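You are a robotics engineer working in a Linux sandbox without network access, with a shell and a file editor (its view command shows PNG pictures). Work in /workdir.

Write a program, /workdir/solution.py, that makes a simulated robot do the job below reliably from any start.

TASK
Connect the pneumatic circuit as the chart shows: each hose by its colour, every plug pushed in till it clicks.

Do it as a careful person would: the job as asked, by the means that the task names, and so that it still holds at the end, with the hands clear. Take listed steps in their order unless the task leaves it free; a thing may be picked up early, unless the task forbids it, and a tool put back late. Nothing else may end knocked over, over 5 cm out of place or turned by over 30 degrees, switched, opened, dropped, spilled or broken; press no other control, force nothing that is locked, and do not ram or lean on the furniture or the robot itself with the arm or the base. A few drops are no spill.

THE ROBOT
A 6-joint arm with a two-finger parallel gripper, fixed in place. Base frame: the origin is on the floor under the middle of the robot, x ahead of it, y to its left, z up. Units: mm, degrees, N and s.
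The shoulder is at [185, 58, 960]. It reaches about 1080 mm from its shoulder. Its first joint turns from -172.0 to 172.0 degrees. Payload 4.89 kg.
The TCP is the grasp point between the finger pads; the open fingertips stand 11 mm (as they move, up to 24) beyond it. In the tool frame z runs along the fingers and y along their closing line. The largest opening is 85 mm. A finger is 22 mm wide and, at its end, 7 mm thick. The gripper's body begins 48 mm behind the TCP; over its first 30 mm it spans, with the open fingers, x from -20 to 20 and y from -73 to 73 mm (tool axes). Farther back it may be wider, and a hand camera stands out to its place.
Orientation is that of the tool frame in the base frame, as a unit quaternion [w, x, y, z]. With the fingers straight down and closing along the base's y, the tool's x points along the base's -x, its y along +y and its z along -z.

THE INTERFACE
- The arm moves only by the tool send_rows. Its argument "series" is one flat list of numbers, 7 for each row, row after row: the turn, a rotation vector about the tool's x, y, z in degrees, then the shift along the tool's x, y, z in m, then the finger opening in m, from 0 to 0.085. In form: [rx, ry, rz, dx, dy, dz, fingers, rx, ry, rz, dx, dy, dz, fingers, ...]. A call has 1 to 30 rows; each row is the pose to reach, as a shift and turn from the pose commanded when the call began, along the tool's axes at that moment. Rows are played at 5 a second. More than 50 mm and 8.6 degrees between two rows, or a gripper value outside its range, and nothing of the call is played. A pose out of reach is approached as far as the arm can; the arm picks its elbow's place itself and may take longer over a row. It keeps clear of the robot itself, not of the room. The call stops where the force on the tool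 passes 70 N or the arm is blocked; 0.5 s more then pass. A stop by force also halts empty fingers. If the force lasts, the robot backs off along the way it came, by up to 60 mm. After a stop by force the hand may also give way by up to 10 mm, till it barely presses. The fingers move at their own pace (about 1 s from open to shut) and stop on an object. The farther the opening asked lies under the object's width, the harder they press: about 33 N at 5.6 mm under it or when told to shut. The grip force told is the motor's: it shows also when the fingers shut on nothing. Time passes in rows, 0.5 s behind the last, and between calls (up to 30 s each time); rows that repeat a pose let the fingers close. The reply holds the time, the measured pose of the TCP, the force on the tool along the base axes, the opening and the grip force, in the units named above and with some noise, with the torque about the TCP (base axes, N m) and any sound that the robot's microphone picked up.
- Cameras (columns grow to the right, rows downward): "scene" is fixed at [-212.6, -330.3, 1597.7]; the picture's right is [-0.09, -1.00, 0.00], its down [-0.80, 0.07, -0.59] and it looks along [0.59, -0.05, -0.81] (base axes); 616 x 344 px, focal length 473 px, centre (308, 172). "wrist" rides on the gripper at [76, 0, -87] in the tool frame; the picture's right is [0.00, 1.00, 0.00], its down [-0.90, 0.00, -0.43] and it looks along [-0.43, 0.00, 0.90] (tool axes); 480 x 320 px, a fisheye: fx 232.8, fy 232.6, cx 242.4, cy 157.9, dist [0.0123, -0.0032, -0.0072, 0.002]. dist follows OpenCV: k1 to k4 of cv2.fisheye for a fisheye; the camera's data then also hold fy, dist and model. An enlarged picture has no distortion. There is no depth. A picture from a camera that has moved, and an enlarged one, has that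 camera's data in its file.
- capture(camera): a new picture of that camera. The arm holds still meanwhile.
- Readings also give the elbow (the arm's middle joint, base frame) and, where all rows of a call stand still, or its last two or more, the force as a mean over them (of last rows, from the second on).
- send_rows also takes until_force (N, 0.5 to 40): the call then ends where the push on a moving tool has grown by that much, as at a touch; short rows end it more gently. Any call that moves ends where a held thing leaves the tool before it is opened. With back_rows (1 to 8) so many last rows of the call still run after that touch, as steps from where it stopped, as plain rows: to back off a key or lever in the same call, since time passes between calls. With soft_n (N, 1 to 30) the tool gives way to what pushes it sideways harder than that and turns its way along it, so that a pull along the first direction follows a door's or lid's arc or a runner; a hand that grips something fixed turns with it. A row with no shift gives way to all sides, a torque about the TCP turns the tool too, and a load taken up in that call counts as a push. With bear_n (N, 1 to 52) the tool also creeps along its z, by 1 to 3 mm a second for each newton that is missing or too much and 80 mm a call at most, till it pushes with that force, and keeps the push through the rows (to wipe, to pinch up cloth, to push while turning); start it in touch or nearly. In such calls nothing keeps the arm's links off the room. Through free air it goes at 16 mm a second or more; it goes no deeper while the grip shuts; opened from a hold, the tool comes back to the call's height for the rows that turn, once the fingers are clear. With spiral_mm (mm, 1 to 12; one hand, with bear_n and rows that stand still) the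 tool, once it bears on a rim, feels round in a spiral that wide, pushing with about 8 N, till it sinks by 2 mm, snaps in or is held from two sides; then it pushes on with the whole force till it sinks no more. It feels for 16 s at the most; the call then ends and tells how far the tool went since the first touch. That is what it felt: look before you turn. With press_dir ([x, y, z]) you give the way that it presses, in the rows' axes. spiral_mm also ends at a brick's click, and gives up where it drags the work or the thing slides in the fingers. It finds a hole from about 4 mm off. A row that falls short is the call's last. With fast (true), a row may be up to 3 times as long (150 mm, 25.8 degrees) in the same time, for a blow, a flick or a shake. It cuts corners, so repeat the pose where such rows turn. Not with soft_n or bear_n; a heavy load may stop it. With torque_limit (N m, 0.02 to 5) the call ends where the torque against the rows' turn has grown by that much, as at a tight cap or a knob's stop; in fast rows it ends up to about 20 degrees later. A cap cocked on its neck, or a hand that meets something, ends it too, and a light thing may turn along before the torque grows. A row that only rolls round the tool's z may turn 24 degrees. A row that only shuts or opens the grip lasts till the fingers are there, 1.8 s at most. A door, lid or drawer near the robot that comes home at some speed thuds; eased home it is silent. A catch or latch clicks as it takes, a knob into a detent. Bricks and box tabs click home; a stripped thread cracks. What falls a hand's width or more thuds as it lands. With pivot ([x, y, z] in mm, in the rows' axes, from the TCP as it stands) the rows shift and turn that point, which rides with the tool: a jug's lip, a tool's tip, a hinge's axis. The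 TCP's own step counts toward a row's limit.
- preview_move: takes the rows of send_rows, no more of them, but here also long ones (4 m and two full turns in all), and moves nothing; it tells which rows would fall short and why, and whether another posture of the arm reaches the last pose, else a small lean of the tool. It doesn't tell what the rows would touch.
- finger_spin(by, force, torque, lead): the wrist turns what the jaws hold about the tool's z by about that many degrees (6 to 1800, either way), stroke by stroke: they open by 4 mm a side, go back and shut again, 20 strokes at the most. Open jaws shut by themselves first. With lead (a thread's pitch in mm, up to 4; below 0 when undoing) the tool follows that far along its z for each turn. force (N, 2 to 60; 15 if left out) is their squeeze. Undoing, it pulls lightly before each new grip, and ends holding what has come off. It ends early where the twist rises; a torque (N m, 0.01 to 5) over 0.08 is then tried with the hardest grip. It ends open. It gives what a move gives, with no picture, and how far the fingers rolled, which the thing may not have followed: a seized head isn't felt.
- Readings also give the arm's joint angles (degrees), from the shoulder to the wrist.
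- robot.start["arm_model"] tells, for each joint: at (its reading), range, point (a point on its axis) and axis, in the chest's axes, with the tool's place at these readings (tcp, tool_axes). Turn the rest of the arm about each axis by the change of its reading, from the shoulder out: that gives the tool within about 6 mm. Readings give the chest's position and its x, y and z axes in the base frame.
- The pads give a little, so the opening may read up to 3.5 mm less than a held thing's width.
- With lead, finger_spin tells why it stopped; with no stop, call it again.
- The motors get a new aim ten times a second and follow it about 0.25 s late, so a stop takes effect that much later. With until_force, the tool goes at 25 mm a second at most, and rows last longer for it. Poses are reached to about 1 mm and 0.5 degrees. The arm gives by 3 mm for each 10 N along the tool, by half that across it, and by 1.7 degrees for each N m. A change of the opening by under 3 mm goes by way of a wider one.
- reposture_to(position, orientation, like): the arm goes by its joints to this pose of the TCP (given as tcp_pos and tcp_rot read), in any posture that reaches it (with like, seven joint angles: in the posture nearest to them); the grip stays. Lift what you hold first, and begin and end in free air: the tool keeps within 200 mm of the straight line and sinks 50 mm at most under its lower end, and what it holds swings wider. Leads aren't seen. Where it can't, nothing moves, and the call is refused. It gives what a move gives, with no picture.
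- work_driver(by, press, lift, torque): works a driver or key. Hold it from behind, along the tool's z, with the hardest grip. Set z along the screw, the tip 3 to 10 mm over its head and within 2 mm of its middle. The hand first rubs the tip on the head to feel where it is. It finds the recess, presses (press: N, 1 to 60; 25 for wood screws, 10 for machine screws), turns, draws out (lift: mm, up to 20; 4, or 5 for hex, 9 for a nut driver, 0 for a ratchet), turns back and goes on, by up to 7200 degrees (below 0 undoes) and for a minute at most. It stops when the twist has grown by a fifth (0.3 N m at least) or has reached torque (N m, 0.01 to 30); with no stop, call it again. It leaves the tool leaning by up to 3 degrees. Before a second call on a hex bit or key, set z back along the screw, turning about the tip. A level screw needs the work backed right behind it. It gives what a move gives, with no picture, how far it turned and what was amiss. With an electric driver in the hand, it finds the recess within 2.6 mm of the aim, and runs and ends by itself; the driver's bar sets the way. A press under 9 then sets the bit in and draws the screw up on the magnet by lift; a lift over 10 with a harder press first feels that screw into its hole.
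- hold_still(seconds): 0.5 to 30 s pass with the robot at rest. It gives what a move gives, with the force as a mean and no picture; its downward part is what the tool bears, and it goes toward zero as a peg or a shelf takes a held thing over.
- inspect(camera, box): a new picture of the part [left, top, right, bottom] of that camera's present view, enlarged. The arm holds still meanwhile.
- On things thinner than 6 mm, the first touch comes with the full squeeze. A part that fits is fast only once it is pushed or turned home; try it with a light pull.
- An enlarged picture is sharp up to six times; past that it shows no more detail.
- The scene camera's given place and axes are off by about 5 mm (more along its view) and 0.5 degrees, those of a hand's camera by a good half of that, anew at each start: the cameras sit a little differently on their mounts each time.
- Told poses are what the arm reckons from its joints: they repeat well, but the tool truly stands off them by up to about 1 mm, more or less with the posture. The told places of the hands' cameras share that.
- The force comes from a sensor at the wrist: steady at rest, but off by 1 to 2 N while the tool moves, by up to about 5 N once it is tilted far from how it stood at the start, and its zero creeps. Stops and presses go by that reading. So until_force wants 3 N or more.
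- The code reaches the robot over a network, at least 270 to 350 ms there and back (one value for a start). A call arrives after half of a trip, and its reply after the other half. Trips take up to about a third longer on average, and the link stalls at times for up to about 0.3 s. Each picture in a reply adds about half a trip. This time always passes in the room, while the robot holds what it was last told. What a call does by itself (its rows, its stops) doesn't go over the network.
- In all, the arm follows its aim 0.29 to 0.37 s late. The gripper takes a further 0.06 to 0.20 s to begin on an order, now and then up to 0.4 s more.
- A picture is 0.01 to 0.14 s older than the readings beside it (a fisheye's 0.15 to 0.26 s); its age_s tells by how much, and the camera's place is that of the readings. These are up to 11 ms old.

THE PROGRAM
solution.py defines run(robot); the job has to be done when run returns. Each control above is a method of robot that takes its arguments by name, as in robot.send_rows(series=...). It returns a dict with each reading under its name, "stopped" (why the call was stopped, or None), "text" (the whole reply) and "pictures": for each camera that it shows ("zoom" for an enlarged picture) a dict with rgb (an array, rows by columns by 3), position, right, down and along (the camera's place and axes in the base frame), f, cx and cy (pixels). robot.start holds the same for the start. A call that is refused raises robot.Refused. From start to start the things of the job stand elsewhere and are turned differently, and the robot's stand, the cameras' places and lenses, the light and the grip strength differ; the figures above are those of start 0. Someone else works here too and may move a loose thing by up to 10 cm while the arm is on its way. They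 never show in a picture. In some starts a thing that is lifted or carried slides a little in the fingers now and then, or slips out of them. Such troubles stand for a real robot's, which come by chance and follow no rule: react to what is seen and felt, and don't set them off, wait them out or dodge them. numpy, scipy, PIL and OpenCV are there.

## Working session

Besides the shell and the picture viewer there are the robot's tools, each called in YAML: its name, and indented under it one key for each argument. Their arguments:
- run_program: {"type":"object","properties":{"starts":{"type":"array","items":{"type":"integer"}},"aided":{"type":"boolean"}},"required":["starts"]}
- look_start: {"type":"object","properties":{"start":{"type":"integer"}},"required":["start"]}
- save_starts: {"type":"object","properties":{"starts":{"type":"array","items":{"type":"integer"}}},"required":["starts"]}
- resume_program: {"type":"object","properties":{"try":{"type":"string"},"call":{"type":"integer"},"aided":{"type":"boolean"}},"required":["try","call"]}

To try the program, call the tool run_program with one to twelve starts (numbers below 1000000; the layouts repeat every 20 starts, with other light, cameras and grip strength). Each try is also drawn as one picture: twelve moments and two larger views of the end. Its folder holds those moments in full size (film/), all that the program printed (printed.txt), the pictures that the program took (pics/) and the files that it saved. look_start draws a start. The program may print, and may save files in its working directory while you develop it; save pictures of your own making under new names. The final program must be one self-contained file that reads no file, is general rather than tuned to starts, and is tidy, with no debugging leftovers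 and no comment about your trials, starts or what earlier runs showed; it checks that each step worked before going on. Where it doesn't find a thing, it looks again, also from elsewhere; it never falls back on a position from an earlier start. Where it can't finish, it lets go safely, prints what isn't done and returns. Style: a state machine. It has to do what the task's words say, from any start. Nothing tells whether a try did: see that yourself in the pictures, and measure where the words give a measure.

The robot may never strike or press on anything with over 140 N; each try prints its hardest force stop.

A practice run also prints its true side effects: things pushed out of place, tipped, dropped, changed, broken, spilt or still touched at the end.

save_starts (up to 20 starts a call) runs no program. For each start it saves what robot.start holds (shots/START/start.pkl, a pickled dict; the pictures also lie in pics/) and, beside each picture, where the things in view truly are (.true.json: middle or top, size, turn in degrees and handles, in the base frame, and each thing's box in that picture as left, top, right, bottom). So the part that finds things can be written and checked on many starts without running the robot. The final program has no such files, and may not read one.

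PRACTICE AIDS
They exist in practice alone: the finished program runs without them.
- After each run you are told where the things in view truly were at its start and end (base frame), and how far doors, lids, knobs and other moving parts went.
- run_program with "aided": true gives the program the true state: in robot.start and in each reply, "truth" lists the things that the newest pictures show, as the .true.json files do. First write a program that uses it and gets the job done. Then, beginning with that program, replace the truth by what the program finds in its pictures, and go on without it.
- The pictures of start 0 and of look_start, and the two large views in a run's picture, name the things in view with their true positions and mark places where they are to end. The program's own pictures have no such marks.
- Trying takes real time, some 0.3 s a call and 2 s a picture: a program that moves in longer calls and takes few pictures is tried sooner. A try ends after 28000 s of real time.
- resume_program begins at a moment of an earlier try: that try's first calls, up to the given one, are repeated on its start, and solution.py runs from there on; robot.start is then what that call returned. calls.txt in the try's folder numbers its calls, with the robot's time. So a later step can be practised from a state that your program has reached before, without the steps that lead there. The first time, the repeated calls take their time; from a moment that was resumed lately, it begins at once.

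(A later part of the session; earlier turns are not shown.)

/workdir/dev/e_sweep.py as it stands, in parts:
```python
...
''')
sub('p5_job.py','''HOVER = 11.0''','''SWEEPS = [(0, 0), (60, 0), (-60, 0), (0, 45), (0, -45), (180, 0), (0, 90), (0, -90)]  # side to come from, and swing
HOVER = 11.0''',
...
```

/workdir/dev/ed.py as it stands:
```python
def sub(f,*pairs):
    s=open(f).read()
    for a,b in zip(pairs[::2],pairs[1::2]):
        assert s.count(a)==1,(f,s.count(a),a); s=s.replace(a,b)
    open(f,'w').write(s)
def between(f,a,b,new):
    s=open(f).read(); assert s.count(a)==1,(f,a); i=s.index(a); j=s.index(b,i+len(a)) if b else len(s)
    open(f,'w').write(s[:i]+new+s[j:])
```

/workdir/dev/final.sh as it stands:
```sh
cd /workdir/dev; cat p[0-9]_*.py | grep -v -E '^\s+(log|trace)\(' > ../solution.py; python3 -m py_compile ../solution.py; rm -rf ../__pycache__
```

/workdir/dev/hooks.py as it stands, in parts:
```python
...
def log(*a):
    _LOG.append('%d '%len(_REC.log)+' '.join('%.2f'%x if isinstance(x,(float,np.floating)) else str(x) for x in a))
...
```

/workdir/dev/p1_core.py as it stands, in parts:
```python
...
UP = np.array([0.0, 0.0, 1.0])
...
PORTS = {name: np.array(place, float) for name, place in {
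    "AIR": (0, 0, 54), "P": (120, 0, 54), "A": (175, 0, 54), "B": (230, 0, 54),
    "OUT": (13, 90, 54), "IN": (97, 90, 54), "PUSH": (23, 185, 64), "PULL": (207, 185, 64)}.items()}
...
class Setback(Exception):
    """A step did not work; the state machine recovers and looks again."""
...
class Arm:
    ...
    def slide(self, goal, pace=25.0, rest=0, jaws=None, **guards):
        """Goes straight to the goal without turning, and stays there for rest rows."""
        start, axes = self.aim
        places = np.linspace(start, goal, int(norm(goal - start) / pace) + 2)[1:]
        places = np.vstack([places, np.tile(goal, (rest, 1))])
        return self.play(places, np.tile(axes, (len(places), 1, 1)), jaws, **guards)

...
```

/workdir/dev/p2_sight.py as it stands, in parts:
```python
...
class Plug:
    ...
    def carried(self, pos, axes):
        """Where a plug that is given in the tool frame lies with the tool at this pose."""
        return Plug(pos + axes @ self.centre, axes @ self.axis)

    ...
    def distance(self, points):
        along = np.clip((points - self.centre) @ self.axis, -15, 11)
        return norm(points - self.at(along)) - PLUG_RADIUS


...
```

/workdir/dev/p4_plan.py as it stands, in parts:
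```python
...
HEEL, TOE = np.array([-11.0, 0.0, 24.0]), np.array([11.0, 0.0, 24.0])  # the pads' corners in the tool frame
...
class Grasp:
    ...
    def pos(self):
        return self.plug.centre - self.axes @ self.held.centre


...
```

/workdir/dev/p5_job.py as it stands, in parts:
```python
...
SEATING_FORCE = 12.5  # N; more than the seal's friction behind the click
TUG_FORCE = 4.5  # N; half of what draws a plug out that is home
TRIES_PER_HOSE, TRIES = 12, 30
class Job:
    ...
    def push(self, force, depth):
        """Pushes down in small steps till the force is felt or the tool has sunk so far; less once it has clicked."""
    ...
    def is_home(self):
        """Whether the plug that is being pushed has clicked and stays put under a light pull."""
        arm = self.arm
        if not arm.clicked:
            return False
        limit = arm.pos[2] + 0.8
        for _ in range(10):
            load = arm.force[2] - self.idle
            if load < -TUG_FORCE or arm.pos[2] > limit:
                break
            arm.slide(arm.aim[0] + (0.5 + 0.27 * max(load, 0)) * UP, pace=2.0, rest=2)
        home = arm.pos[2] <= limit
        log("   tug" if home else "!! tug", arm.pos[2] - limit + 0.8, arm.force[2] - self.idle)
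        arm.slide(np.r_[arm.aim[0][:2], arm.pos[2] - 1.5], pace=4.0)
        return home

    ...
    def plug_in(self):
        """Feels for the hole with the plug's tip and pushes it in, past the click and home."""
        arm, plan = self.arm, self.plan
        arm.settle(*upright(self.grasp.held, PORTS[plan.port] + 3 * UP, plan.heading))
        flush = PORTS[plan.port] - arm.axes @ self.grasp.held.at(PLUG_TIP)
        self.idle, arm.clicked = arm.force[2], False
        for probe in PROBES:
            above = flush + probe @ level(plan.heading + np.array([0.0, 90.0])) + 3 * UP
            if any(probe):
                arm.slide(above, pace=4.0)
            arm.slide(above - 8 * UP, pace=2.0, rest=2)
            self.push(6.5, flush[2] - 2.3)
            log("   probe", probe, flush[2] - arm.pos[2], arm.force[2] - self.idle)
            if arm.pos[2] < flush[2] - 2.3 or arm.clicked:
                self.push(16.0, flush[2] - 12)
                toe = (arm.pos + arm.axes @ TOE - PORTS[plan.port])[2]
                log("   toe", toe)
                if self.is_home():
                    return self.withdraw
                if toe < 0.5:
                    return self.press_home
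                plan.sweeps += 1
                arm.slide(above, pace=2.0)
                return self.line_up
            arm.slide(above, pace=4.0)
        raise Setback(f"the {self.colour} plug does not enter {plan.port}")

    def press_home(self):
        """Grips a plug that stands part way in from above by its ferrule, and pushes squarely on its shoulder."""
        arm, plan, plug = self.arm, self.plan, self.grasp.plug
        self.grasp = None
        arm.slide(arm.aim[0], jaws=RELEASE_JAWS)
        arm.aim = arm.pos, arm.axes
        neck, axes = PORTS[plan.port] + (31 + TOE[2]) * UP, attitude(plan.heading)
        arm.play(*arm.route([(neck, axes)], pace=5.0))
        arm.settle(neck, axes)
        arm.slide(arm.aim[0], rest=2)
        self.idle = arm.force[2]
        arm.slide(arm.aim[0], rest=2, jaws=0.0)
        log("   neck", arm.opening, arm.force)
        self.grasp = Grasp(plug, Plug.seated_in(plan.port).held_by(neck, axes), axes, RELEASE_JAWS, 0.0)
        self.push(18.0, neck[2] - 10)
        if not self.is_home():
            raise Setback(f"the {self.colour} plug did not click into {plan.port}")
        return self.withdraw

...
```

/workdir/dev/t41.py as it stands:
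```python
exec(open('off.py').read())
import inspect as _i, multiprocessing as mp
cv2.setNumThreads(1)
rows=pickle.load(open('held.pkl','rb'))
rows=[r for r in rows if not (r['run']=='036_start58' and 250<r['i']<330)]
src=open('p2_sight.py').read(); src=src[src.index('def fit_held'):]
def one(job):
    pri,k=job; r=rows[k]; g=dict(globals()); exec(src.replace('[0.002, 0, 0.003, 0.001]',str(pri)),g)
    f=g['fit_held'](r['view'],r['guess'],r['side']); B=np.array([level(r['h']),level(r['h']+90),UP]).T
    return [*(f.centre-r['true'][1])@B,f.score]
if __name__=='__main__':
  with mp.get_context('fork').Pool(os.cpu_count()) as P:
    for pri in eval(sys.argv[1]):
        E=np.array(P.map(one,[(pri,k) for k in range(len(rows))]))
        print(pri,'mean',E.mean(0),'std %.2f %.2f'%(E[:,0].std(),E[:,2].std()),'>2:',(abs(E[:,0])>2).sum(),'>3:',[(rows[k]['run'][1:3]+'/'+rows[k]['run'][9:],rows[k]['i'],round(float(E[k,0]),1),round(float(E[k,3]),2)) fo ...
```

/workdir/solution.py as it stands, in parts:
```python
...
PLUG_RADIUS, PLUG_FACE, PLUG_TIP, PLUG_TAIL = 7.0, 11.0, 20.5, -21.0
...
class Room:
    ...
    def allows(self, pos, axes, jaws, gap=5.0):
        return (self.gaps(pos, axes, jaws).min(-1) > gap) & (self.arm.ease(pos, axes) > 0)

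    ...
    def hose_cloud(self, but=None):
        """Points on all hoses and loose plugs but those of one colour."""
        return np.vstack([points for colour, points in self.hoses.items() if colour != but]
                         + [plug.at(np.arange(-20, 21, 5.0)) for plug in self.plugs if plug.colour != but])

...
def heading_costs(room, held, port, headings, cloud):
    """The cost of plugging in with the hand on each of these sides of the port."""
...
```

```bash
cd /workdir/dev; OMP_NUM_THREADS=1 OPENBLAS_NUM_THREADS=1 timeout 560 python3 t41.py "[[0.002,0,0.015,0.0004],[0.002,0,0.018,0.001]]"; awk '$1>=255 && $1<=330' ../runs/036_start51/log.txt | cut -c1-130;  awk '$1>=205 && $1<=290' ../runs/036_start59/log.txt | cut -c1-130
```

```text
[0.002, 0, 0.015, 0.0004] mean [-0.  -0.1 -0.4  0.7] std 0.89 0.75 >2: 11 >3: [('16/24', 117, 6.5, 0.53), ('16/3', 319, 3.1, 0.6), ('36/51', 296, 4.0, 0.62), ('36/59', 274, -3.1, 0.62)] low 17
[0.002, 0, 0.018, 0.001] mean [ 0.  -0.1 -0.4  0.7] std 0.92 0.75 >2: 9 >3: [('16/24', 117, 6.5, 0.53), ('16/27', 123, -4.8, 0.69), ('16/3', 319, 3.1, 0.6), ('36/51', 296, 4.0, 0.62), ('36/59', 274, -3.1, 0.62)] low 19
256    closed 13.90 37.20 [ 0.5 -1.5  3.7] [0.2 0.5 1.4]
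257   leg [394.6  73.9 135.3] [ 0.6 -0.2 -0.1] 13.90
259   leg [ 83.9  77.5 130.3] [ 1.1 -0.7  1. ] 13.90
263    held 0.62 [ 3.  -0.6 -0.1] 4.00 ring [ 0.  -0.2]
267    held 0.61 [-2.3 -0.7  0.3] 2.00 ring [ 0.  -0.2]
271    held 0.60 [-2.2 -0.7  0. ] 2.00 ring [ 0.  -0.2]
275    probe (0, 0) 1.02 8.34
278    probe (2, 0) 1.72 7.81
281    probe (-2, 0) 0.82 8.81
284    probe (0, 2) 0.82 9.25
287    probe (0, -2) 1.12 8.57
290    probe (4, 0) 2.82 4.44
291   push 7.58 7.54 False
292   push 6.48 11.00 False
293   push 5.78 15.79 False
294   push 4.68 18.86 False
294    toe 5.48
297    held 0.62 [ 0.2 -0.5  0.2] 2.00 ring [-0.5 -0.6]
299    held 0.63 [-4.6 -0.2  0.1] 0.00 ring [-0.5 -0.6]
299 !! sweep 60 0
304    probe (0, 0) 2.85 4.68
305   push 7.65 6.84 False
306   push 6.45 11.55 False
307   push 5.95 15.94 False
308   push 5.05 18.37 False
308    toe 5.69
313    held 0.64 [-1.2 -0.8 -0.9] 2.00 ring [ 0.  -0.2]
313 !! sweep 0 45
318    probe (0, 0) 3.49 3.68
319   push 7.11 5.90 False
320   push 5.81 10.16 False
321   push 3.61 10.25 False
322   push 1.51 12.38 True
323   push 1.31 17.75 True
323    toe 2.81
329    tug 0.50 -6.16
206    held 0.69 [ 0.   0.5 -0.2] 0.00 ring [-0.5  0.2]
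210    probe (0, 0) 3.45 4.75
211   push 7.35 8.26 False
212   push 6.15 12.04 False
213   push 2.75 9.16 True
214   push 2.25 15.77 True
214    toe 3.16
220 !! tug 0.90 -7.96
222 !! heard pop
226    held 0.68 [-0.3 -0.2  0.2] 2.00 ring [-0.5  0.2]
226 !! sweep 0 0
231    probe (0, 0) 3.21 4.42
232   push 7.69 7.72 False
233   push 6.59 10.84 False
234   push 2.59 8.63 True
235   push 2.49 13.17 True
235    toe 3.13
241    tug 0.30 -7.05
256 PLAN t=528 blue [-125.3   45.3    7. ] hd -135 rise 0 sc 1.30 slant 45 jaws 25 gcost 0.4 -> A h -135 cost 2.6
258    pregrasp 1.30 [0.6 0.2 0. ] 0.25
261    closed 13.60 24.60 [ 1.4 -1.  -0.2] [-0.4  0.2  0.4]
262   leg [-113.7   57.2  135.7] [ 0.9 -1.8  0.4] 13.60
263   leg [161.8 -13.  132.2] [-1.4  1.  -0.5] 13.60
265    held 0.63 [-2.7  0.3 -0.2] 2.00 ring [-0.5  0. ]
269    probe (0, 0) 3.25 3.75
270   push 7.55 8.29 False
271   push 6.55 11.75 False
272   push 5.35 16.27 False
272    toe 6.14
275    held 0.62 [-0.4  0.1 -0.7] 0.00 ring [0.5 0.2]
275 !! sweep 0 0
280    probe (0, 0) 3.49 2.54
281   push 7.21 5.10 False
282   push 6.01 10.77 False
283   push 5.41 13.80 False
284   push 2.61 13.82 False
285   push 1.41 18.40 True
285    toe 2.92
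290    tug 0.60 -4.89
```

```bash
cd /workdir/dev; cat > e_probe.py <<'EOF'
from ed import *
sub('p2_sight.py','[0.002, 0, 0.003, 0.001]','[0.002, 0, 0.015, 0.0005]')
between('p5_job.py','''            if arm.pos[2] < flush[2] - 2.3 or arm.clicked:''','''        raise Setback(f"the {self.colour} plug does not enter''',
'''            touch = arm.pos[2]
            if touch < flush[2] - 2.3 or arm.clicked:
                self.push(16.0, flush[2] - 12)
                if arm.pos[2] < touch - 1 or arm.clicked:
                    return self.try_plug
                flush[2] = arm.pos[2]
            arm.slide(above, pace=4.0)
''')
sub('p5_job.py','''    def press_home(self):
''','''    def try_plug(self):
        """A plug that is not home is held up by the fingers meeting the block, or else by a hose caught under it."""
        arm, plan = self.arm, self.plan
        fingers_down = (arm.pos + arm.axes @ TOE - PORTS[plan.port])[2] < 0.5
        log("   toe", (arm.pos + arm.axes @ TOE - PORTS[plan.port])[2])
        if self.is_home():
            return self.withdraw
        if fingers_down:
            return self.press_home
        plan.sweeps += 1
        arm.slide(arm.pos + 12 * UP, pace=2.0)
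        return self.line_up

    def press_home(self):
''',
'''        if not arm.clicked:
            return False
        limit = arm.pos[2] + 0.8
        for _ in range(10):
            load = arm.force[2] - self.idle
            if load < -TUG_FORCE or arm.pos[2] > limit:
''','''        limit = arm.pos[2] + 0.8
        for _ in range(10):
            load = arm.force[2] - self.idle
            if not arm.clicked or load < -TUG_FORCE or arm.pos[2] > limit:
''','''        home = arm.pos[2] <= limit
''','''        home = arm.clicked and arm.pos[2] <= limit
''','(0.5 + 0.27 * max(load, 0))','(0.4 + ARM_GIVE * max(load, 0))',
'''TUG_FORCE = 4.5''','''ARM_GIVE = 0.27  # mm per N
TUG_FORCE = 4.5''')
EOF
python3 e_probe.py; sed -n '/def push/,/# The states/p;/def sweep/,/def press_home/p' p5_job.py
sed -i "s/src.replace('\[0.002, 0, 0.003, 0.001\]'/src.replace('[0.002, 0, 0.015, 0.0005]'/; s/@B,f.score\]/@B,f.score,angle_between(f.axis,r['guess'].axis),r['true'][2]]/; s/'low',/'tilts',E[(E[:,4]>=5)|(E[:,5]>=6)][:,4:].round().tolist(),'low',/" t41.py; OMP_NUM_THREADS=1 OPENBLAS_NUM_THREADS=1 timeout 560 python3 t41.py "[[0.002,0,0.015,0.0005]]"
```

```text
    def push(self, force, depth):
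        """Pushes down in small steps till the force is felt or the tool has sunk so far; less once it has clicked."""
        arm = self.arm
        for _ in range(15):
            if arm.force[2] - self.idle > (min(force, SEATING_FORCE) if arm.clicked else force) or arm.pos[2] < depth:
                break
            arm.slide(arm.aim[0] - 2.5 * UP, pace=1.3, rest=2)
            log("  push", arm.pos[2] - depth, arm.force[2] - self.idle, arm.clicked)

    def is_home(self):
        """Whether the plug that is being pushed has clicked and stays put under a light pull."""
        arm = self.arm
        limit = arm.pos[2] + 0.8
        for _ in range(10):
            load = arm.force[2] - self.idle
            if not arm.clicked or load < -TUG_FORCE or arm.pos[2] > limit:
                break
            arm.slide(arm.aim[0] + (0.4 + ARM_GIVE * max(load, 0)) * UP, pace=2.0, rest=2)
        home = arm.clicked and arm.pos[2] <= limit
        log("   tug" if home else "!! tug", arm.pos[2] - limit + 0.8, arm.force[2] - self.idle)
        arm.slide(np.r_[arm.aim[0][:2], arm.pos[2] - 1.5], pace=4.0)
        return home

    # The states.
    def sweep(self):
        """Brings the plug in low from one side, so that its body pushes away a hose that runs across the port."""
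        arm, plan, held = self.arm, self.plan, self.grasp.held
        low, high = PORTS[plan.port] + 4 * UP, PORTS[plan.port] + 50 * UP
        for side, swing in SWEEPS[plan.sweeps - 1:]:
            heading = plan.heading + swing
            aside = 35 * level(heading + side)
            poses = [upright(held, tip, heading) for tip in (high + aside, low + aside, low - aside / 3, low)]
            rows = arm.route([upright(held, high, plan.heading), *poses], pace=8.0)
            if (self.room.allows(*rows, 14.0, 3.0).all()
                    and self.room.distance(held.carried(*rows).centre).min() > PLUG_RADIUS + 4
                    and heading_costs(self.room, held, plan.port, np.array([heading]), self.room.hose_cloud()) < np.inf):
                log("!! sweep", side, swing)
                arm.play(*rows)
                plan.heading = heading
                return self.plug_in
            plan.sweeps += 1
        raise Setback(f"the {self.colour} plug does not go home in {plan.port}")

    def plug_in(self):
        """Feels for the hole with the plug's tip and pushes it in, past the click and home."""
        arm, plan = self.arm, self.plan
        arm.settle(*upright(self.grasp.held, PORTS[plan.port] + 3 * UP, plan.heading))
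        flush = PORTS[plan.port] - arm.axes @ self.grasp.held.at(PLUG_TIP)
        self.idle, arm.clicked = arm.force[2], False
        for probe in PROBES:
            above = flush + probe @ level(plan.heading + np.array([0.0, 90.0])) + 3 * UP
            if any(probe):
                arm.slide(above, pace=4.0)
            arm.slide(above - 8 * UP, pace=2.0, rest=2)
            self.push(6.5, flush[2] - 2.3)
            log("   probe", probe, flush[2] - arm.pos[2], arm.force[2] - self.idle)
            touch = arm.pos[2]
            if touch < flush[2] - 2.3 or arm.clicked:
                self.push(16.0, flush[2] - 12)
                if arm.pos[2] < touch - 1 or arm.clicked:
                    return self.try_plug
                flush[2] = arm.pos[2]
            arm.slide(above, pace=4.0)
        raise Setback(f"the {self.colour} plug does not enter {plan.port}")

    def try_plug(self):
        """A plug that is not home is held up by the fingers meeting the block, or else by a hose caught under it."""
        arm, plan = self.arm, self.plan
        fingers_down = (arm.pos + arm.axes @ TOE - PORTS[plan.port])[2] < 0.5
        log("   toe", (arm.pos + arm.axes @ TOE - PORTS[plan.port])[2])
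        if self.is_home():
            return self.withdraw
        if fingers_down:
            return self.press_home
        plan.sweeps += 1
        arm.slide(arm.pos + 12 * UP, pace=2.0)
        return self.line_up

    def press_home(self):
[0.002, 0, 0.015, 0.0005] mean [-0.  -0.1 -0.4  0.7  1.5  1.8] std 0.89 0.74 >2: 11 >3: [('16/24', 117, 6.5, 0.53), ('16/3', 319, 3.1, 0.6), ('36/51', 296, 4.0, 0.62), ('36/59', 274, -3.1, 0.62)] tilts [[24.0, 25.0], [4.0, 21.0], [12.0, 15.0], [18.0, 20.0], [4.0, 6.0], [4.0, 6.0], [12.0, 13.0], [0.0, 6.0], [6.0, 1.0], [6.0, 1.0], [6.0, 4.0], [10.0, 1.0], [4.0, 6.0], [6.0, 4.0], [6.0, 7.0], [6.0, 7.0], [6.0, 4.0]] low 17
```

```bash
cd /workdir/dev; python3 - <<'EOF'
from ed import *
sub('p2_sight.py','[0.002, 0, 0.015, 0.0005]','[0.002, 0, 0.015, 0.001]')
sub('p5_job.py','''        arm, plan, held = self.arm, self.plan, self.grasp.held
        low, high''','''        arm, room, plan, held = self.arm, self.room, self.plan, self.grasp.held
        low, high''',
'''            if (self.room.allows(*rows, 14.0, 3.0).all()
                    and self.room.distance(held.carried(*rows).centre).min() > PLUG_RADIUS + 4
                    and heading_costs(self.room, held, plan.port, np.array([heading]), self.room.hose_cloud()) < np.inf):
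''','''            if (room.allows(*rows, 14.0, 3.0).all()
                    and room.distance(held.carried(*rows).centre).min() > PLUG_RADIUS + 4
                    and heading_costs(room, held, plan.port, np.array([heading]), room.hose_cloud())[0] < np.inf):
''',
'''        """A plug that is not home is held up by the fingers meeting the block, or else by a hose caught under it."""''',
'''        """Tries the plug; what keeps one from going home is the fingers on the block, or else a hose under it."""''',
'''        """Feels for the hole with the plug's tip and pushes it in, past the click and home."""''',
'''        """Feels for the hole with the plug's tip and pushes it in."""''')
EOF
sh final.sh; cd ..; awk 'length>120' solution.py; grep -n -E '\b(log|trace|truth)\b' solution.py; cp solution.py dev/final_v2.py; wc -l solution.py
```

```text
1639 solution.py
```

run_program:
  starts: [80,81,82,83,84,85,86,87,88,89]
  aided: false

```text
start 80: the program ran to its end; ended at 779 s after 359 calls; force stops 0; side effects: none; picture: runs/037_start80/film.png
truly, at the start (base frame, mm): red hose middle [262.0, -723.0, 743.0]; red hose plug middle [202.0, -634.0, 747.0], turned -132.0 degrees; red hose plug middle [167.0, -673.0, 747.0], turned -132.0 degrees; blue hose middle [695.0, -125.0, 743.0]; blue hose plug middle [641.0, -32.0, 747.0], turned -136.0 degrees; blue hose plug middle [603.0, -68.0, 747.0], turned -136.0 degrees; black hose middle [259.0, -554.0, 743.0]; black hose plug middle [175.0, -482.0, 747.0], turned -106.0 degrees; black hose plug middle [160.0, -532.0, 747.0], turned -106.0 degrees; orange hose middle [661.0, -318.0, 743.0]; orange hose plug middle [625.0, -221.0, 747.0], turned -154.0 degrees; orange hose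 plug middle [578.0, -244.0, 747.0], turned -154.0 degrees
truly, at the end (base frame, mm): red hose middle [468.0, -345.0, 844.0]; red hose plug middle [386.0, -351.0, 805.0], turned -150.0 degrees; red hose plug middle [471.0, -266.0, 805.0], turned -107.0 degrees; blue hose middle [441.0, -351.0, 847.0]; blue hose plug middle [466.0, -398.0, 805.0], turned 48.0 degrees; blue hose plug middle [347.0, -390.0, 805.0], turned 176.0 degrees; black hose middle [605.0, -370.0, 812.0]; black hose plug middle [586.0, -413.0, 815.0], turned -72.0 degrees; black hose plug middle [526.0, -339.0, 805.0], turned 29.0 degrees; orange hose middle [391.0, -514.0, 810.0]; orange hose plug middle [308.0, -429.0, 806.0], turned 175.0 degrees; orange hose plug middle [455.0, -543.0, 816.0], turned 143.0 degrees
All eight plugs have clicked in.

start 81: the program ran to its end; ended at 846 s after 390 calls; force stops 0; side effects: none; picture: runs/037_start81/film.png
truly, at the start (base frame, mm): red hose middle [246.0, -648.0, 743.0]; red hose plug middle [162.0, -580.0, 747.0], turned -115.0 degrees; red hose plug middle [141.0, -628.0, 747.0], turned -119.0 degrees; blue hose middle [828.0, -147.0, 743.0]; blue hose plug middle [748.0, -76.0, 747.0], turned -118.0 degrees; blue hose plug middle [724.0, -122.0, 747.0], turned -118.0 degrees; black hose middle [312.0, -665.0, 744.0]; black hose plug middle [314.0, -555.0, 747.0], turned -170.0 degrees; black hose plug middle [265.0, -571.0, 747.0], turned -164.0 degrees; orange hose middle [727.0, -279.0, 743.0]; orange hose plug middle [669.0, -188.0, 747.0], turned -134.0 degrees; yellow cloth middle [65.0, -762.0, 757.0], its own corners [[189.0, -745.0, 745.0], [69.0, -626.0, 745.0], [-56.0, -763.0, 745.0],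 [81.0, -881.0, 745.0]], 45% lying open; grey wash tub middle [129.0, -822.0, 762.0], turned -135.0 degrees; blue cloth middle [194.0, -883.0, 757.0], its own corners [[320.0, -878.0, 745.0], [169.0, -791.0, 745.0], [67.0, -893.0, 745.0], [173.0, -1003.0, 745.0]], 44% lying open
truly, at the end (base frame, mm): red hose middle [450.0, -314.0, 835.0]; red hose plug middle [541.0, -266.0, 806.0], turned -66.0 degrees; red hose plug middle [456.0, -351.0, 805.0], turned -1.0 degrees; blue hose middle [522.0, -415.0, 826.0]; blue hose plug middle [418.0, -390.0, 805.0], turned -166.0 degrees; blue hose plug middle [537.0, -397.0, 806.0], turned -148.0 degrees; black hose middle [634.0, -428.0, 830.0]; black hose plug middle [596.0, -339.0, 806.0], turned -139.0 degrees; black hose plug middle [656.0, -413.0, 815.0], turned 105.0 degrees; orange hose middle [458.0, -513.0, 811.0]; orange hose plug middle [379.0, -428.0, 806.0], turned -178.0 degrees; orange hose plug middle [526.0, -543.0, 815.0], turned 171.0 degrees
Setback: a move ended early (stopped in row 14: the held thing left the tool; the commanded pose is now the measured one)
All eight plugs have clicked in.

start 82: the program ran to its end; ended at 775 s after 372 calls; force stops 0; side effects: none; picture: runs/037_start82/film.png
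truly, at the start (base frame, mm): red hose middle [274.0, -712.0, 744.0]; red hose plug middle [209.0, -626.0, 747.0], turned -129.0 degrees; red hose plug middle [177.0, -667.0, 747.0], turned -127.0 degrees; blue hose middle [785.0, -271.0, 743.0]; blue hose plug middle [727.0, -180.0, 747.0], turned -133.0 degrees; blue hose plug middle [691.0, -218.0, 747.0], turned -133.0 degrees; black hose middle [340.0, -698.0, 744.0]; black hose plug middle [309.0, -589.0, 747.0], turned -152.0 degrees; black hose plug middle [266.0, -628.0, 747.0], turned -152.0 degrees; orange hose middle [603.0, -252.0, 743.0]; orange hose plug middle [563.0, -152.0, 747.0], turned -144.0 degrees; orange hose plug middle [521.0, -182.0, 747.0], turned -144.0 degrees
truly, at the end (base frame, mm): red hose middle [497.0, -376.0, 828.0]; red hose plug middle [506.0, -301.0, 805.0], turned 124.0 degrees; red hose plug middle [422.0, -386.0, 805.0], turned 29.0 degrees; blue hose middle [486.0, -396.0, 834.0]; blue hose plug middle [383.0, -425.0, 805.0], turned -85.0 degrees; blue hose plug middle [501.0, -434.0, 805.0], turned -122.0 degrees; black hose middle [609.0, -454.0, 823.0]; black hose plug middle [561.0, -374.0, 805.0], turned -91.0 degrees; black hose plug middle [621.0, -448.0, 816.0], turned 75.0 degrees; orange hose middle [404.0, -567.0, 824.0]; orange hose plug middle [491.0, -578.0, 815.0], turned -165.0 degrees; orange hose plug middle [344.0, -464.0, 805.0], turned -130.0 degrees
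Setback: no red plug lies where it was expected
All eight plugs have clicked in.

start 83: the program ran to its end; ended at 1077 s after 543 calls; force stops 0; side effects: none; picture: runs/037_start83/film.png
truly, at the start (base frame, mm): red hose middle [343.0, -612.0, 743.0]; red hose plug middle [262.0, -541.0, 747.0], turned -117.0 degrees; red hose plug middle [238.0, -587.0, 747.0], turned -118.0 degrees; blue hose middle [850.0, -106.0, 743.0]; blue hose plug middle [798.0, -12.0, 747.0], turned -137.0 degrees; blue hose plug middle [760.0, -48.0, 747.0], turned -137.0 degrees; black hose middle [360.0, -503.0, 743.0]; black hose plug middle [335.0, -399.0, 747.0], turned -152.0 degrees; black hose plug middle [289.0, -423.0, 747.0], turned -152.0 degrees; orange hose middle [824.0, -188.0, 743.0]; orange hose plug middle [732.0, -132.0, 747.0], turned -107.0 degrees; yellow cloth middle [136.0, -691.0, 757.0], its own corners [[260.0, -675.0, 745.0], [140.0, -555.0, 745.0], [15.0, -693.0, 745.0], [152.0, -810.0, 745.0]], 45% lying open; grey wash tub middle [200.0, -752.0, 762.0], turned -135.0 degrees; blue cloth middle [265.0, -812.0, 757.0], its own corners [[391.0, -808.0, 745.0], [240.0, -720.0, 745.0], [138.0, -823.0, 745.0], [244.0, -932.0, 745.0]], 44% lying open
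truly, at the end (base frame, mm): red hose middle [622.0, -261.0, 849.0]; red hose plug middle [527.0, -280.0, 805.0], turned -159.0 degrees; red hose plug middle [613.0, -195.0, 806.0], turned -94.0 degrees; blue hose middle [587.0, -283.0, 845.0]; blue hose plug middle [608.0, -328.0, 806.0], turned 43.0 degrees; blue hose plug middle [489.0, -319.0, 805.0], turned -177.0 degrees; black hose middle [718.0, -275.0, 810.0]; black hose plug middle [668.0, -268.0, 806.0], turned -16.0 degrees; black hose plug middle [727.0, -342.0, 816.0], turned -62.0 degrees; orange hose middle [529.0, -445.0, 812.0]; orange hose plug middle [597.0, -473.0, 815.0], turned -146.0 degrees; orange hose plug middle [451.0, -358.0, 806.0], turned -15.0 degrees
Setback: the fingers did not close on the black hose
All eight plugs have clicked in.

start 84: the program ran to its end; ended at 748 s after 368 calls; force stops 0; side effects: none; picture: runs/037_start84/film.png
truly, at the start (base frame, mm): red hose middle [252.0, -714.0, 743.0]; red hose plug middle [170.0, -645.0, 747.0], turned -116.0 degrees; red hose plug middle [147.0, -692.0, 747.0], turned -116.0 degrees; blue hose middle [770.0, -216.0, 743.0]; blue hose plug middle [736.0, -114.0, 747.0], turned -148.0 degrees; black hose middle [290.0, -599.0, 743.0]; black hose plug middle [237.0, -505.0, 747.0], turned -137.0 degrees; black hose plug middle [200.0, -541.0, 747.0], turned -137.0 degrees; orange hose middle [750.0, -325.0, 743.0]; orange hose plug middle [666.0, -257.0, 747.0], turned -115.0 degrees; orange hose plug middle [644.0, -303.0, 747.0], turned -115.0 degrees; yellow cloth middle [30.0, -797.0, 757.0], its own corners [[154.0, -781.0, 745.0], [34.0, -661.0, 745.0], [-91.0, -799.0, 745.0], [46.0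, -916.0, 745.0]], 45% lying open
truly, at the end (base frame, mm): red hose middle [504.0, -380.0, 843.0]; red hose plug middle [422.0, -386.0, 805.0], turned -125.0 degrees; red hose plug middle [506.0, -301.0, 805.0], turned -90.0 degrees; blue hose middle [478.0, -387.0, 847.0]; blue hose plug middle [502.0, -433.0, 805.0], turned 34.0 degrees; blue hose plug middle [383.0, -425.0, 805.0], turned 180.0 degrees; black hose middle [635.0, -422.0, 815.0]; black hose plug middle [621.0, -449.0, 815.0], turned -75.0 degrees; black hose plug middle [561.0, -374.0, 805.0], turned -91.0 degrees; orange hose middle [406.0, -567.0, 826.0]; orange hose plug middle [491.0, -579.0, 815.0], turned -149.0 degrees; orange hose plug middle [344.0, -464.0, 805.0], turned -129.0 degrees
All eight plugs have clicked in.

start 85: the program ran to its end; ended at 731 s after 361 calls; force stops 0; side effects: none; picture: runs/037_start85/film.png
truly, at the start (base frame, mm): red hose middle [370.0, -591.0, 743.0]; red hose plug middle [305.0, -505.0, 747.0], turned -129.0 degrees; red hose plug middle [272.0, -546.0, 747.0], turned -129.0 degrees; blue hose middle [821.0, -160.0, 743.0]; blue hose plug middle [748.0, -81.0, 747.0], turned -123.0 degrees; blue hose plug middle [719.0, -125.0, 747.0], turned -123.0 degrees; black hose middle [394.0, -468.0, 743.0]; black hose plug middle [314.0, -390.0, 747.0], turned -106.0 degrees; black hose plug middle [300.0, -440.0, 747.0], turned -106.0 degrees; orange hose middle [675.0, -100.0, 743.0]; orange hose plug middle [623.0, -12.0, 747.0], turned -145.0 degrees; orange hose plug middle [580.0, -42.0, 747.0], turned -145.0 degrees
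truly, at the end (base frame, mm): red hose middle [584.0, -224.0, 849.0]; red hose plug middle [492.0, -244.0, 806.0], turned -154.0 degrees; red hose plug middle [577.0, -160.0, 805.0], turned -136.0 degrees; blue hose middle [552.0, -315.0, 826.0]; blue hose plug middle [453.0, -283.0, 805.0], turned -178.0 degrees; blue hose plug middle [572.0, -292.0, 805.0], turned -145.0 degrees; black hose middle [708.0, -301.0, 830.0]; black hose plug middle [692.0, -307.0, 815.0], turned -67.0 degrees; black hose plug middle [632.0, -233.0, 805.0], turned -91.0 degrees; orange hose middle [493.0, -409.0, 811.0]; orange hose plug middle [414.0, -323.0, 805.0], turned -179.0 degrees; orange hose plug middle [562.0, -437.0, 815.0], turned 128.0 degrees
All eight plugs have clicked in.

start 86: the program ran to its end; ended at 793 s after 389 calls; force stops 0; side effects: none; picture: runs/037_start86/film.png
truly, at the start (base frame, mm): red hose middle [189.0, -637.0, 760.0]; red hose plug middle [84.0, -620.0, 747.0], turned 74.0 degrees; red hose plug middle [96.0, -671.0, 747.0], turned 107.0 degrees; blue hose middle [679.0, -158.0, 743.0]; blue hose plug middle [635.0, -60.0, 747.0], turned -142.0 degrees; blue hose plug middle [594.0, -91.0, 747.0], turned -142.0 degrees; black hose middle [208.0, -612.0, 765.0]; black hose plug middle [217.0, -504.0, 748.0], turned -39.0 degrees; black hose plug middle [179.0, -520.0, 747.0], turned -168.0 degrees; orange hose middle [640.0, -306.0, 743.0]; orange hose plug middle [599.0, -216.0, 747.0], turned -156.0 degrees; yellow cloth middle [-6.0, -762.0, 757.0], its own corners [[118.0, -745.0, 745.0], [-1.0, -626.0, 745.0], [-127.0, -763.0, 745.0], [10.0, -881.0, 745.0]], 45% lying open; grey wash tub middle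 [59.0, -822.0, 762.0], turned -135.0 degrees
truly, at the end (base frame, mm): red hose middle [466.0, -336.0, 831.0]; red hose plug middle [385.0, -351.0, 806.0], turned -154.0 degrees; red hose plug middle [471.0, -266.0, 805.0], turned -56.0 degrees; blue hose middle [440.0, -428.0, 824.0]; blue hose plug middle [347.0, -390.0, 805.0], turned 164.0 degrees; blue hose plug middle [466.0, -399.0, 806.0], turned -153.0 degrees; black hose middle [574.0, -423.0, 824.0]; black hose plug middle [525.0, -338.0, 806.0], turned -31.0 degrees; black hose plug middle [585.0, -414.0, 816.0], turned 110.0 degrees; orange hose middle [385.0, -517.0, 809.0]; orange hose plug middle [308.0, -429.0, 805.0], turned 165.0 degrees; orange hose plug middle [456.0, -543.0, 815.0], turned 129.0 degrees
Setback: the board is not in view
All eight plugs have clicked in.

start 87: the program ran to its end; ended at 832 s after 394 calls; force stops 0; side effects: none; picture: runs/037_start87/film.png
truly, at the start (base frame, mm): red hose middle [323.0, -774.0, 743.0]; red hose plug middle [259.0, -687.0, 747.0], turned -130.0 degrees; red hose plug middle [226.0, -727.0, 747.0], turned -130.0 degrees; blue hose middle [720.0, -198.0, 743.0]; blue hose plug middle [696.0, -93.0, 747.0], turned -153.0 degrees; blue hose plug middle [650.0, -117.0, 747.0], turned -153.0 degrees; black hose middle [315.0, -677.0, 743.0]; black hose plug middle [303.0, -577.0, 747.0], turned -171.0 degrees; black hose plug middle [252.0, -585.0, 747.0], turned -171.0 degrees; orange hose middle [705.0, -354.0, 743.0]; orange hose plug middle [688.0, -256.0, 747.0], turned -169.0 degrees; orange hose plug middle [637.0, -265.0, 747.0], turned -169.0 degrees
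truly, at the end (base frame, mm): red hose middle [542.0, -414.0, 847.0]; red hose plug middle [542.0, -336.0, 805.0], turned -103.0 degrees; red hose plug middle [457.0, -421.0, 805.0], turned -53.0 degrees; blue hose middle [522.0, -486.0, 827.0]; blue hose plug middle [418.0, -461.0, 805.0], turned -169.0 degrees; blue hose plug middle [537.0, -469.0, 805.0], turned -142.0 degrees; black hose middle [669.0, -466.0, 813.0]; black hose plug middle [596.0, -410.0, 805.0], turned -134.0 degrees; black hose plug middle [656.0, -484.0, 815.0], turned 45.0 degrees; orange hose middle [487.0, -571.0, 832.0]; orange hose plug middle [527.0, -614.0, 816.0], turned -29.0 degrees; orange hose plug middle [379.0, -499.0, 805.0], turned 179.0 degrees
Setback: a move ended early (stopped in row 13: the held thing left the tool; the commanded pose is now the measured one)
All eight plugs have clicked in.

start 88: the program ran to its end; ended at 748 s after 373 calls; force stops 0; side effects: none; picture: runs/037_start88/film.png
truly, at the start (base frame, mm): red hose middle [288.0, -572.0, 743.0]; red hose plug middle [247.0, -473.0, 747.0], turned -143.0 degrees; red hose plug middle [205.0, -504.0, 747.0], turned -143.0 degrees; blue hose middle [806.0, -79.0, 743.0]; black hose middle [390.0, -522.0, 743.0]; black hose plug middle [348.0, -423.0, 747.0], turned -143.0 degrees; black hose plug middle [307.0, -454.0, 747.0], turned -143.0 degrees; orange hose middle [782.0, -150.0, 743.0]; yellow cloth middle [135.0, -691.0, 757.0], its own corners [[259.0, -675.0, 745.0], [140.0, -555.0, 745.0], [15.0, -693.0, 745.0], [152.0, -810.0, 745.0]], 45% lying open
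truly, at the end (base frame, mm): red hose middle [609.0, -272.0, 841.0]; red hose plug middle [528.0, -280.0, 805.0], turned -150.0 degrees; red hose plug middle [612.0, -195.0, 805.0], turned -106.0 degrees; blue hose middle [588.0, -286.0, 822.0]; blue hose plug middle [489.0, -319.0, 805.0], turned -107.0 degrees; blue hose plug middle [607.0, -328.0, 805.0], turned -104.0 degrees; black hose middle [709.0, -356.0, 829.0]; black hose plug middle [667.0, -268.0, 805.0], turned -119.0 degrees; black hose plug middle [727.0, -343.0, 816.0], turned 106.0 degrees; orange hose middle [515.0, -461.0, 823.0]; orange hose plug middle [597.0, -473.0, 815.0], turned -149.0 degrees; orange hose plug middle [450.0, -358.0, 805.0], turned -116.0 degrees
All eight plugs have clicked in.

start 89: the program ran to its end; ended at 803 s after 391 calls; force stops 0; side effects: none; picture: runs/037_start89/film.png
truly, at the start (base frame, mm): red hose middle [289.0, -595.0, 743.0]; red hose plug middle [193.0, -548.0, 747.0], turned -102.0 degrees; red hose plug middle [182.0, -598.0, 747.0], turned -102.0 degrees; blue hose middle [868.0, -150.0, 743.0]; blue hose plug middle [796.0, -69.0, 747.0], turned -125.0 degrees; blue hose plug middle [767.0, -112.0, 747.0], turned -125.0 degrees; black hose middle [404.0, -571.0, 743.0]; black hose plug middle [329.0, -494.0, 747.0], turned -121.0 degrees; black hose plug middle [302.0, -538.0, 747.0], turned -122.0 degrees; orange hose middle [693.0, -154.0, 743.0]; orange hose plug middle [655.0, -54.0, 747.0], turned -145.0 degrees; orange hose plug middle [612.0, -84.0, 747.0], turned -145.0 degrees; yellow cloth middle [100.0, -727.0, 757.0], its own corners [[224.0, -710.0, 745.0], [105.0, -590.0, 745.0], [-21.0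, -728.0, 745.0], [117.0, -846.0, 745.0]], 45% lying open; grey wash tub middle [165.0, -787.0, 762.0], turned -135.0 degrees
truly, at the end (base frame, mm): red hose middle [580.0, -306.0, 845.0]; red hose plug middle [577.0, -231.0, 805.0], turned -90.0 degrees; red hose plug middle [492.0, -316.0, 806.0], turned -46.0 degrees; blue hose middle [509.0, -411.0, 841.0]; blue hose plug middle [453.0, -354.0, 805.0], turned -137.0 degrees; blue hose plug middle [572.0, -363.0, 805.0], turned -149.0 degrees; black hose middle [688.0, -371.0, 816.0]; black hose plug middle [632.0, -304.0, 805.0], turned -103.0 degrees; black hose plug middle [691.0, -377.0, 816.0], turned 114.0 degrees; orange hose middle [484.0, -487.0, 815.0]; orange hose plug middle [561.0, -508.0, 815.0], turned -165.0 degrees; orange hose plug middle [415.0, -393.0, 805.0], turned -54.0 degrees
Setback: a move ended early (stopped in row 13: the held thing left the tool; the commanded pose is now the measured one)
All eight plugs have clicked in.
```

```bash
cd /workdir; cmp solution.py dev/final_v2.py && echo same; ls runs | tail -15; ls runs/037_start86 runs/037_start86/pics | head -60; cat runs/037_start86/printed.txt
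```

```text
same
036_start57
036_start58
036_start59
036_start60
036_start65
037_start80
037_start81
037_start82
037_start83
037_start84
037_start85
037_start86
037_start87
037_start88
037_start89
runs/037_start86:
calls.txt
film
film.png
pics
printed.txt
solution.py

runs/037_start86/pics:
000_scene.json
000_scene.png
000_wrist.json
000_wrist.png
001_wrist.json
001_wrist.png
002_zoom.json
002_zoom.png
003_scene.json
003_scene.png
004_zoom.json
004_zoom.png
005_zoom.json
005_zoom.png
008_wrist.json
008_wrist.png
009_scene.json
009_scene.png
010_zoom.json
010_zoom.png
011_zoom.json
011_zoom.png
012_wrist.json
012_wrist.png
013_scene.json
013_scene.png
014_zoom.json
014_zoom.png
015_zoom.json
015_zoom.png
017_wrist.json
017_wrist.png
019_scene.json
019_scene.png
020_zoom.json
020_zoom.png
021_zoom.json
021_zoom.png
024_wrist.json
024_wrist.png
025_zoom.json
025_zoom.png
026_scene.json
026_scene.png
027_zoom.json
027_zoom.png
028_zoom.json
028_zoom.png
031_wrist.json
031_wrist.png
032_zoom.json
Setback: the board is not in view
All eight plugs have clicked in.
```

```bash
cd /workdir; wc -l dev/p*.py; grep -n "^def \|^class \|    def " solution.py
```

```text
  522 dev/p1_core.py
  289 dev/p2_sight.py
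  130 dev/p3_room.py
  282 dev/p4_plan.py
  436 dev/p5_job.py
   30 dev/pull.py
   40 dev/pull2.py
   35 dev/pull3.py
 1764 total
66:class Setback(Exception):
72:def norm(v):
76:def unit(v):
81:def level(heading):
87:def heading_of(v):
91:def wrap(angle):
95:def turn(rotvec):
99:def angle_between(a, b):
103:def ramp(x, zero, one):
107:def at_least(point, height):
111:def attitude(heading, pitch=0.0, roll=0.0):
118:def attitude_angles(axes):
126:def viewpoint(target, eye, heading):
135:def box_distance(points, low, high):
140:def ground_height(points):
147:def free_run(origin, directions):
166:class Arm:
169:    def __init__(self, robot):
187:    def note(self, reply):
197:    def shift_frame(self, origin, yaw):
206:    def solve(self, pos, axes):
235:    def ease(self, pos, axes):
249:    def angles(self, pos, axes):
257:    def route(self, poses, pace=44.0, blend=BRISK, start=None):
270:    def play(self, places, attitudes, jaws=None, **guards):
288:    def slide(self, goal, pace=25.0, rest=0, jaws=None, **guards):
295:    def settle(self, pos, axes):
303:    def view(self, picture, camera="wrist"):
308:    def capture(self, camera="wrist"):
311:    def enlarge(self, camera, pixel, half):
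318:    def zoom(self, target, radius):
332:class View:
335:    def __init__(self, picture, origin, yaw, error):
347:    def bent(self, angle):
350:    def pixels(self, local):
357:    def project(self, points):
360:    def rays(self, pixels):
368:    def on_level(self, pixels, height):
372:    def scale(self, point):
377:    def contains(self, pixels, border=2):
380:    def balanced(self):
390:    def tint(self, colour):
399:    def blackness(self, scale):
409:    def likeness(self, colour, scale):
413:    def colours(self, pixels):
417:def disc(diameter):
422:def sample(image, pixels):
426:def blobs(mask, least=1, most=np.inf):
434:def find_rings(view):
447:def placed(model, pose):
452:def match_pattern(view, pixels, model, heights, slack):
479:def board_pose(view):
489:def board_hints(view):
500:def fit_board(views):
514:    def misfit(x):
525:def read_chart(view):
543:class Plug:
551:    def seated_in(port):
554:    def carried(self, pos, axes):
558:    def held_by(self, pos, axes):
562:    def at(self, along):
565:    def distance(self, points):
570:def plug_probes():
579:def plug_scores(views, maps, centres, axes):
590:def plug_outline(axis, sight):
608:def outline_shift(view, likeness, centre, axis, span):
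630:def follow_outline(views, guides, centre, axis, span, flat):
642:def sharpest_place(views, centre, axis, reach):
657:def fit_plug(views, maps, colour, centre, axis):
673:def ferrule_shine(views, plug):
683:def hose_points(views, maps, scale):
702:def is_fixture(points, colour):
718:def is_lookalike(view, points, colour):
730:def find_hose(views, colour, target):
759:def distinct(plugs):
768:def looks_empty(views, port):
775:def ring_offset(view, port, heading):
786:def edge_maps(view, blur):
793:def fit_held(view, guess, side):
816:def hand_balls(jaws):
829:class Room:
832:    def __init__(self, arm):
839:    def chart_distance(self, points):
845:    def distance(self, points):
854:    def balls(self, pos, axes, jaws):
865:    def gaps(self, pos, axes, jaws):
869:    def allows(self, pos, axes, jaws, gap=5.0):
872:    def update(self, views, target):
874:        def covers(points):
877:        def wanted(points):
896:    def forget(self, colour):
900:    def hose_cloud(self, but=None):
905:    def brushes(self, pos, axes, jaws, cloud):
910:    def way(self, poses, **manner):
933:    def viewpoints(self, target, distance, twist=0.0):
958:class Grasp:
967:    def pos(self):
972:class Plan:
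983:def held_at(slant):
990:def upright(held, tip, heading):
996:def approach(pos, axes, height):
1002:def segment_distance(points, start, end):
1009:def descent_costs(room, pos, axes, jaws, cloud, plug):
1024:def grasps_for(room, plug):
1043:def along_hose(points, start):
1049:def loose_end(points, anchor):
1056:def pinch_for(room, colour, end, anchor, shunned):
1085:def heading_costs(room, held, port, headings, cloud):
1095:def table_space(room, points):
1103:def laying_spots(room, colour, anchor, open_ports):
1128:def hanging_legs(room, plan, ceiling):
1144:def looping_legs(room, plan):
1158:def plans_for(room, plug, ports):
1184:def plan_for(room, plug, ports):
1195:def setting_legs(room, grasp, spot, origin, anchored):
1211:def putting_down(room, grasp, anchor):
1243:class Job:
1246:    def __init__(self, robot):
1259:    def go(self, *poses, jaws=None, **manner):
1262:    def look(self, target, distance, radius):
1271:    def free_ports(self, colour):
1274:    def anchor(self):
1278:    def loose_plugs(self):
1284:    def best_plan(self, plugs):
1288:    def pinch_near(self, end):
1291:    def come_over(self, grasp):
1295:    def lower(self, goal):
1302:    def let_go(self, retreat):
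1314:    def set_down(self):
1322:    def push(self, force, depth):
1330:    def is_home(self):
1345:    def find_board(self):
1364:    def calibrate(self):
1377:    def study_chart(self):
1386:    def survey(self):
1391:    def choose(self):
1404:    def search(self):
1414:    def examine(self):
1428:    def pick_up(self):
1448:    def carry(self):
1456:    def line_up(self):
1484:    def sweep(self):
1502:    def plug_in(self):
1523:    def try_plug(self):
1535:    def press_home(self):
1553:    def withdraw(self):
1562:    def check_board(self):
1574:    def pinch_hose(self):
1600:    def put_down(self):
1612:    def recover(self):
1624:    def finish(self):
1628:def run(robot):
```

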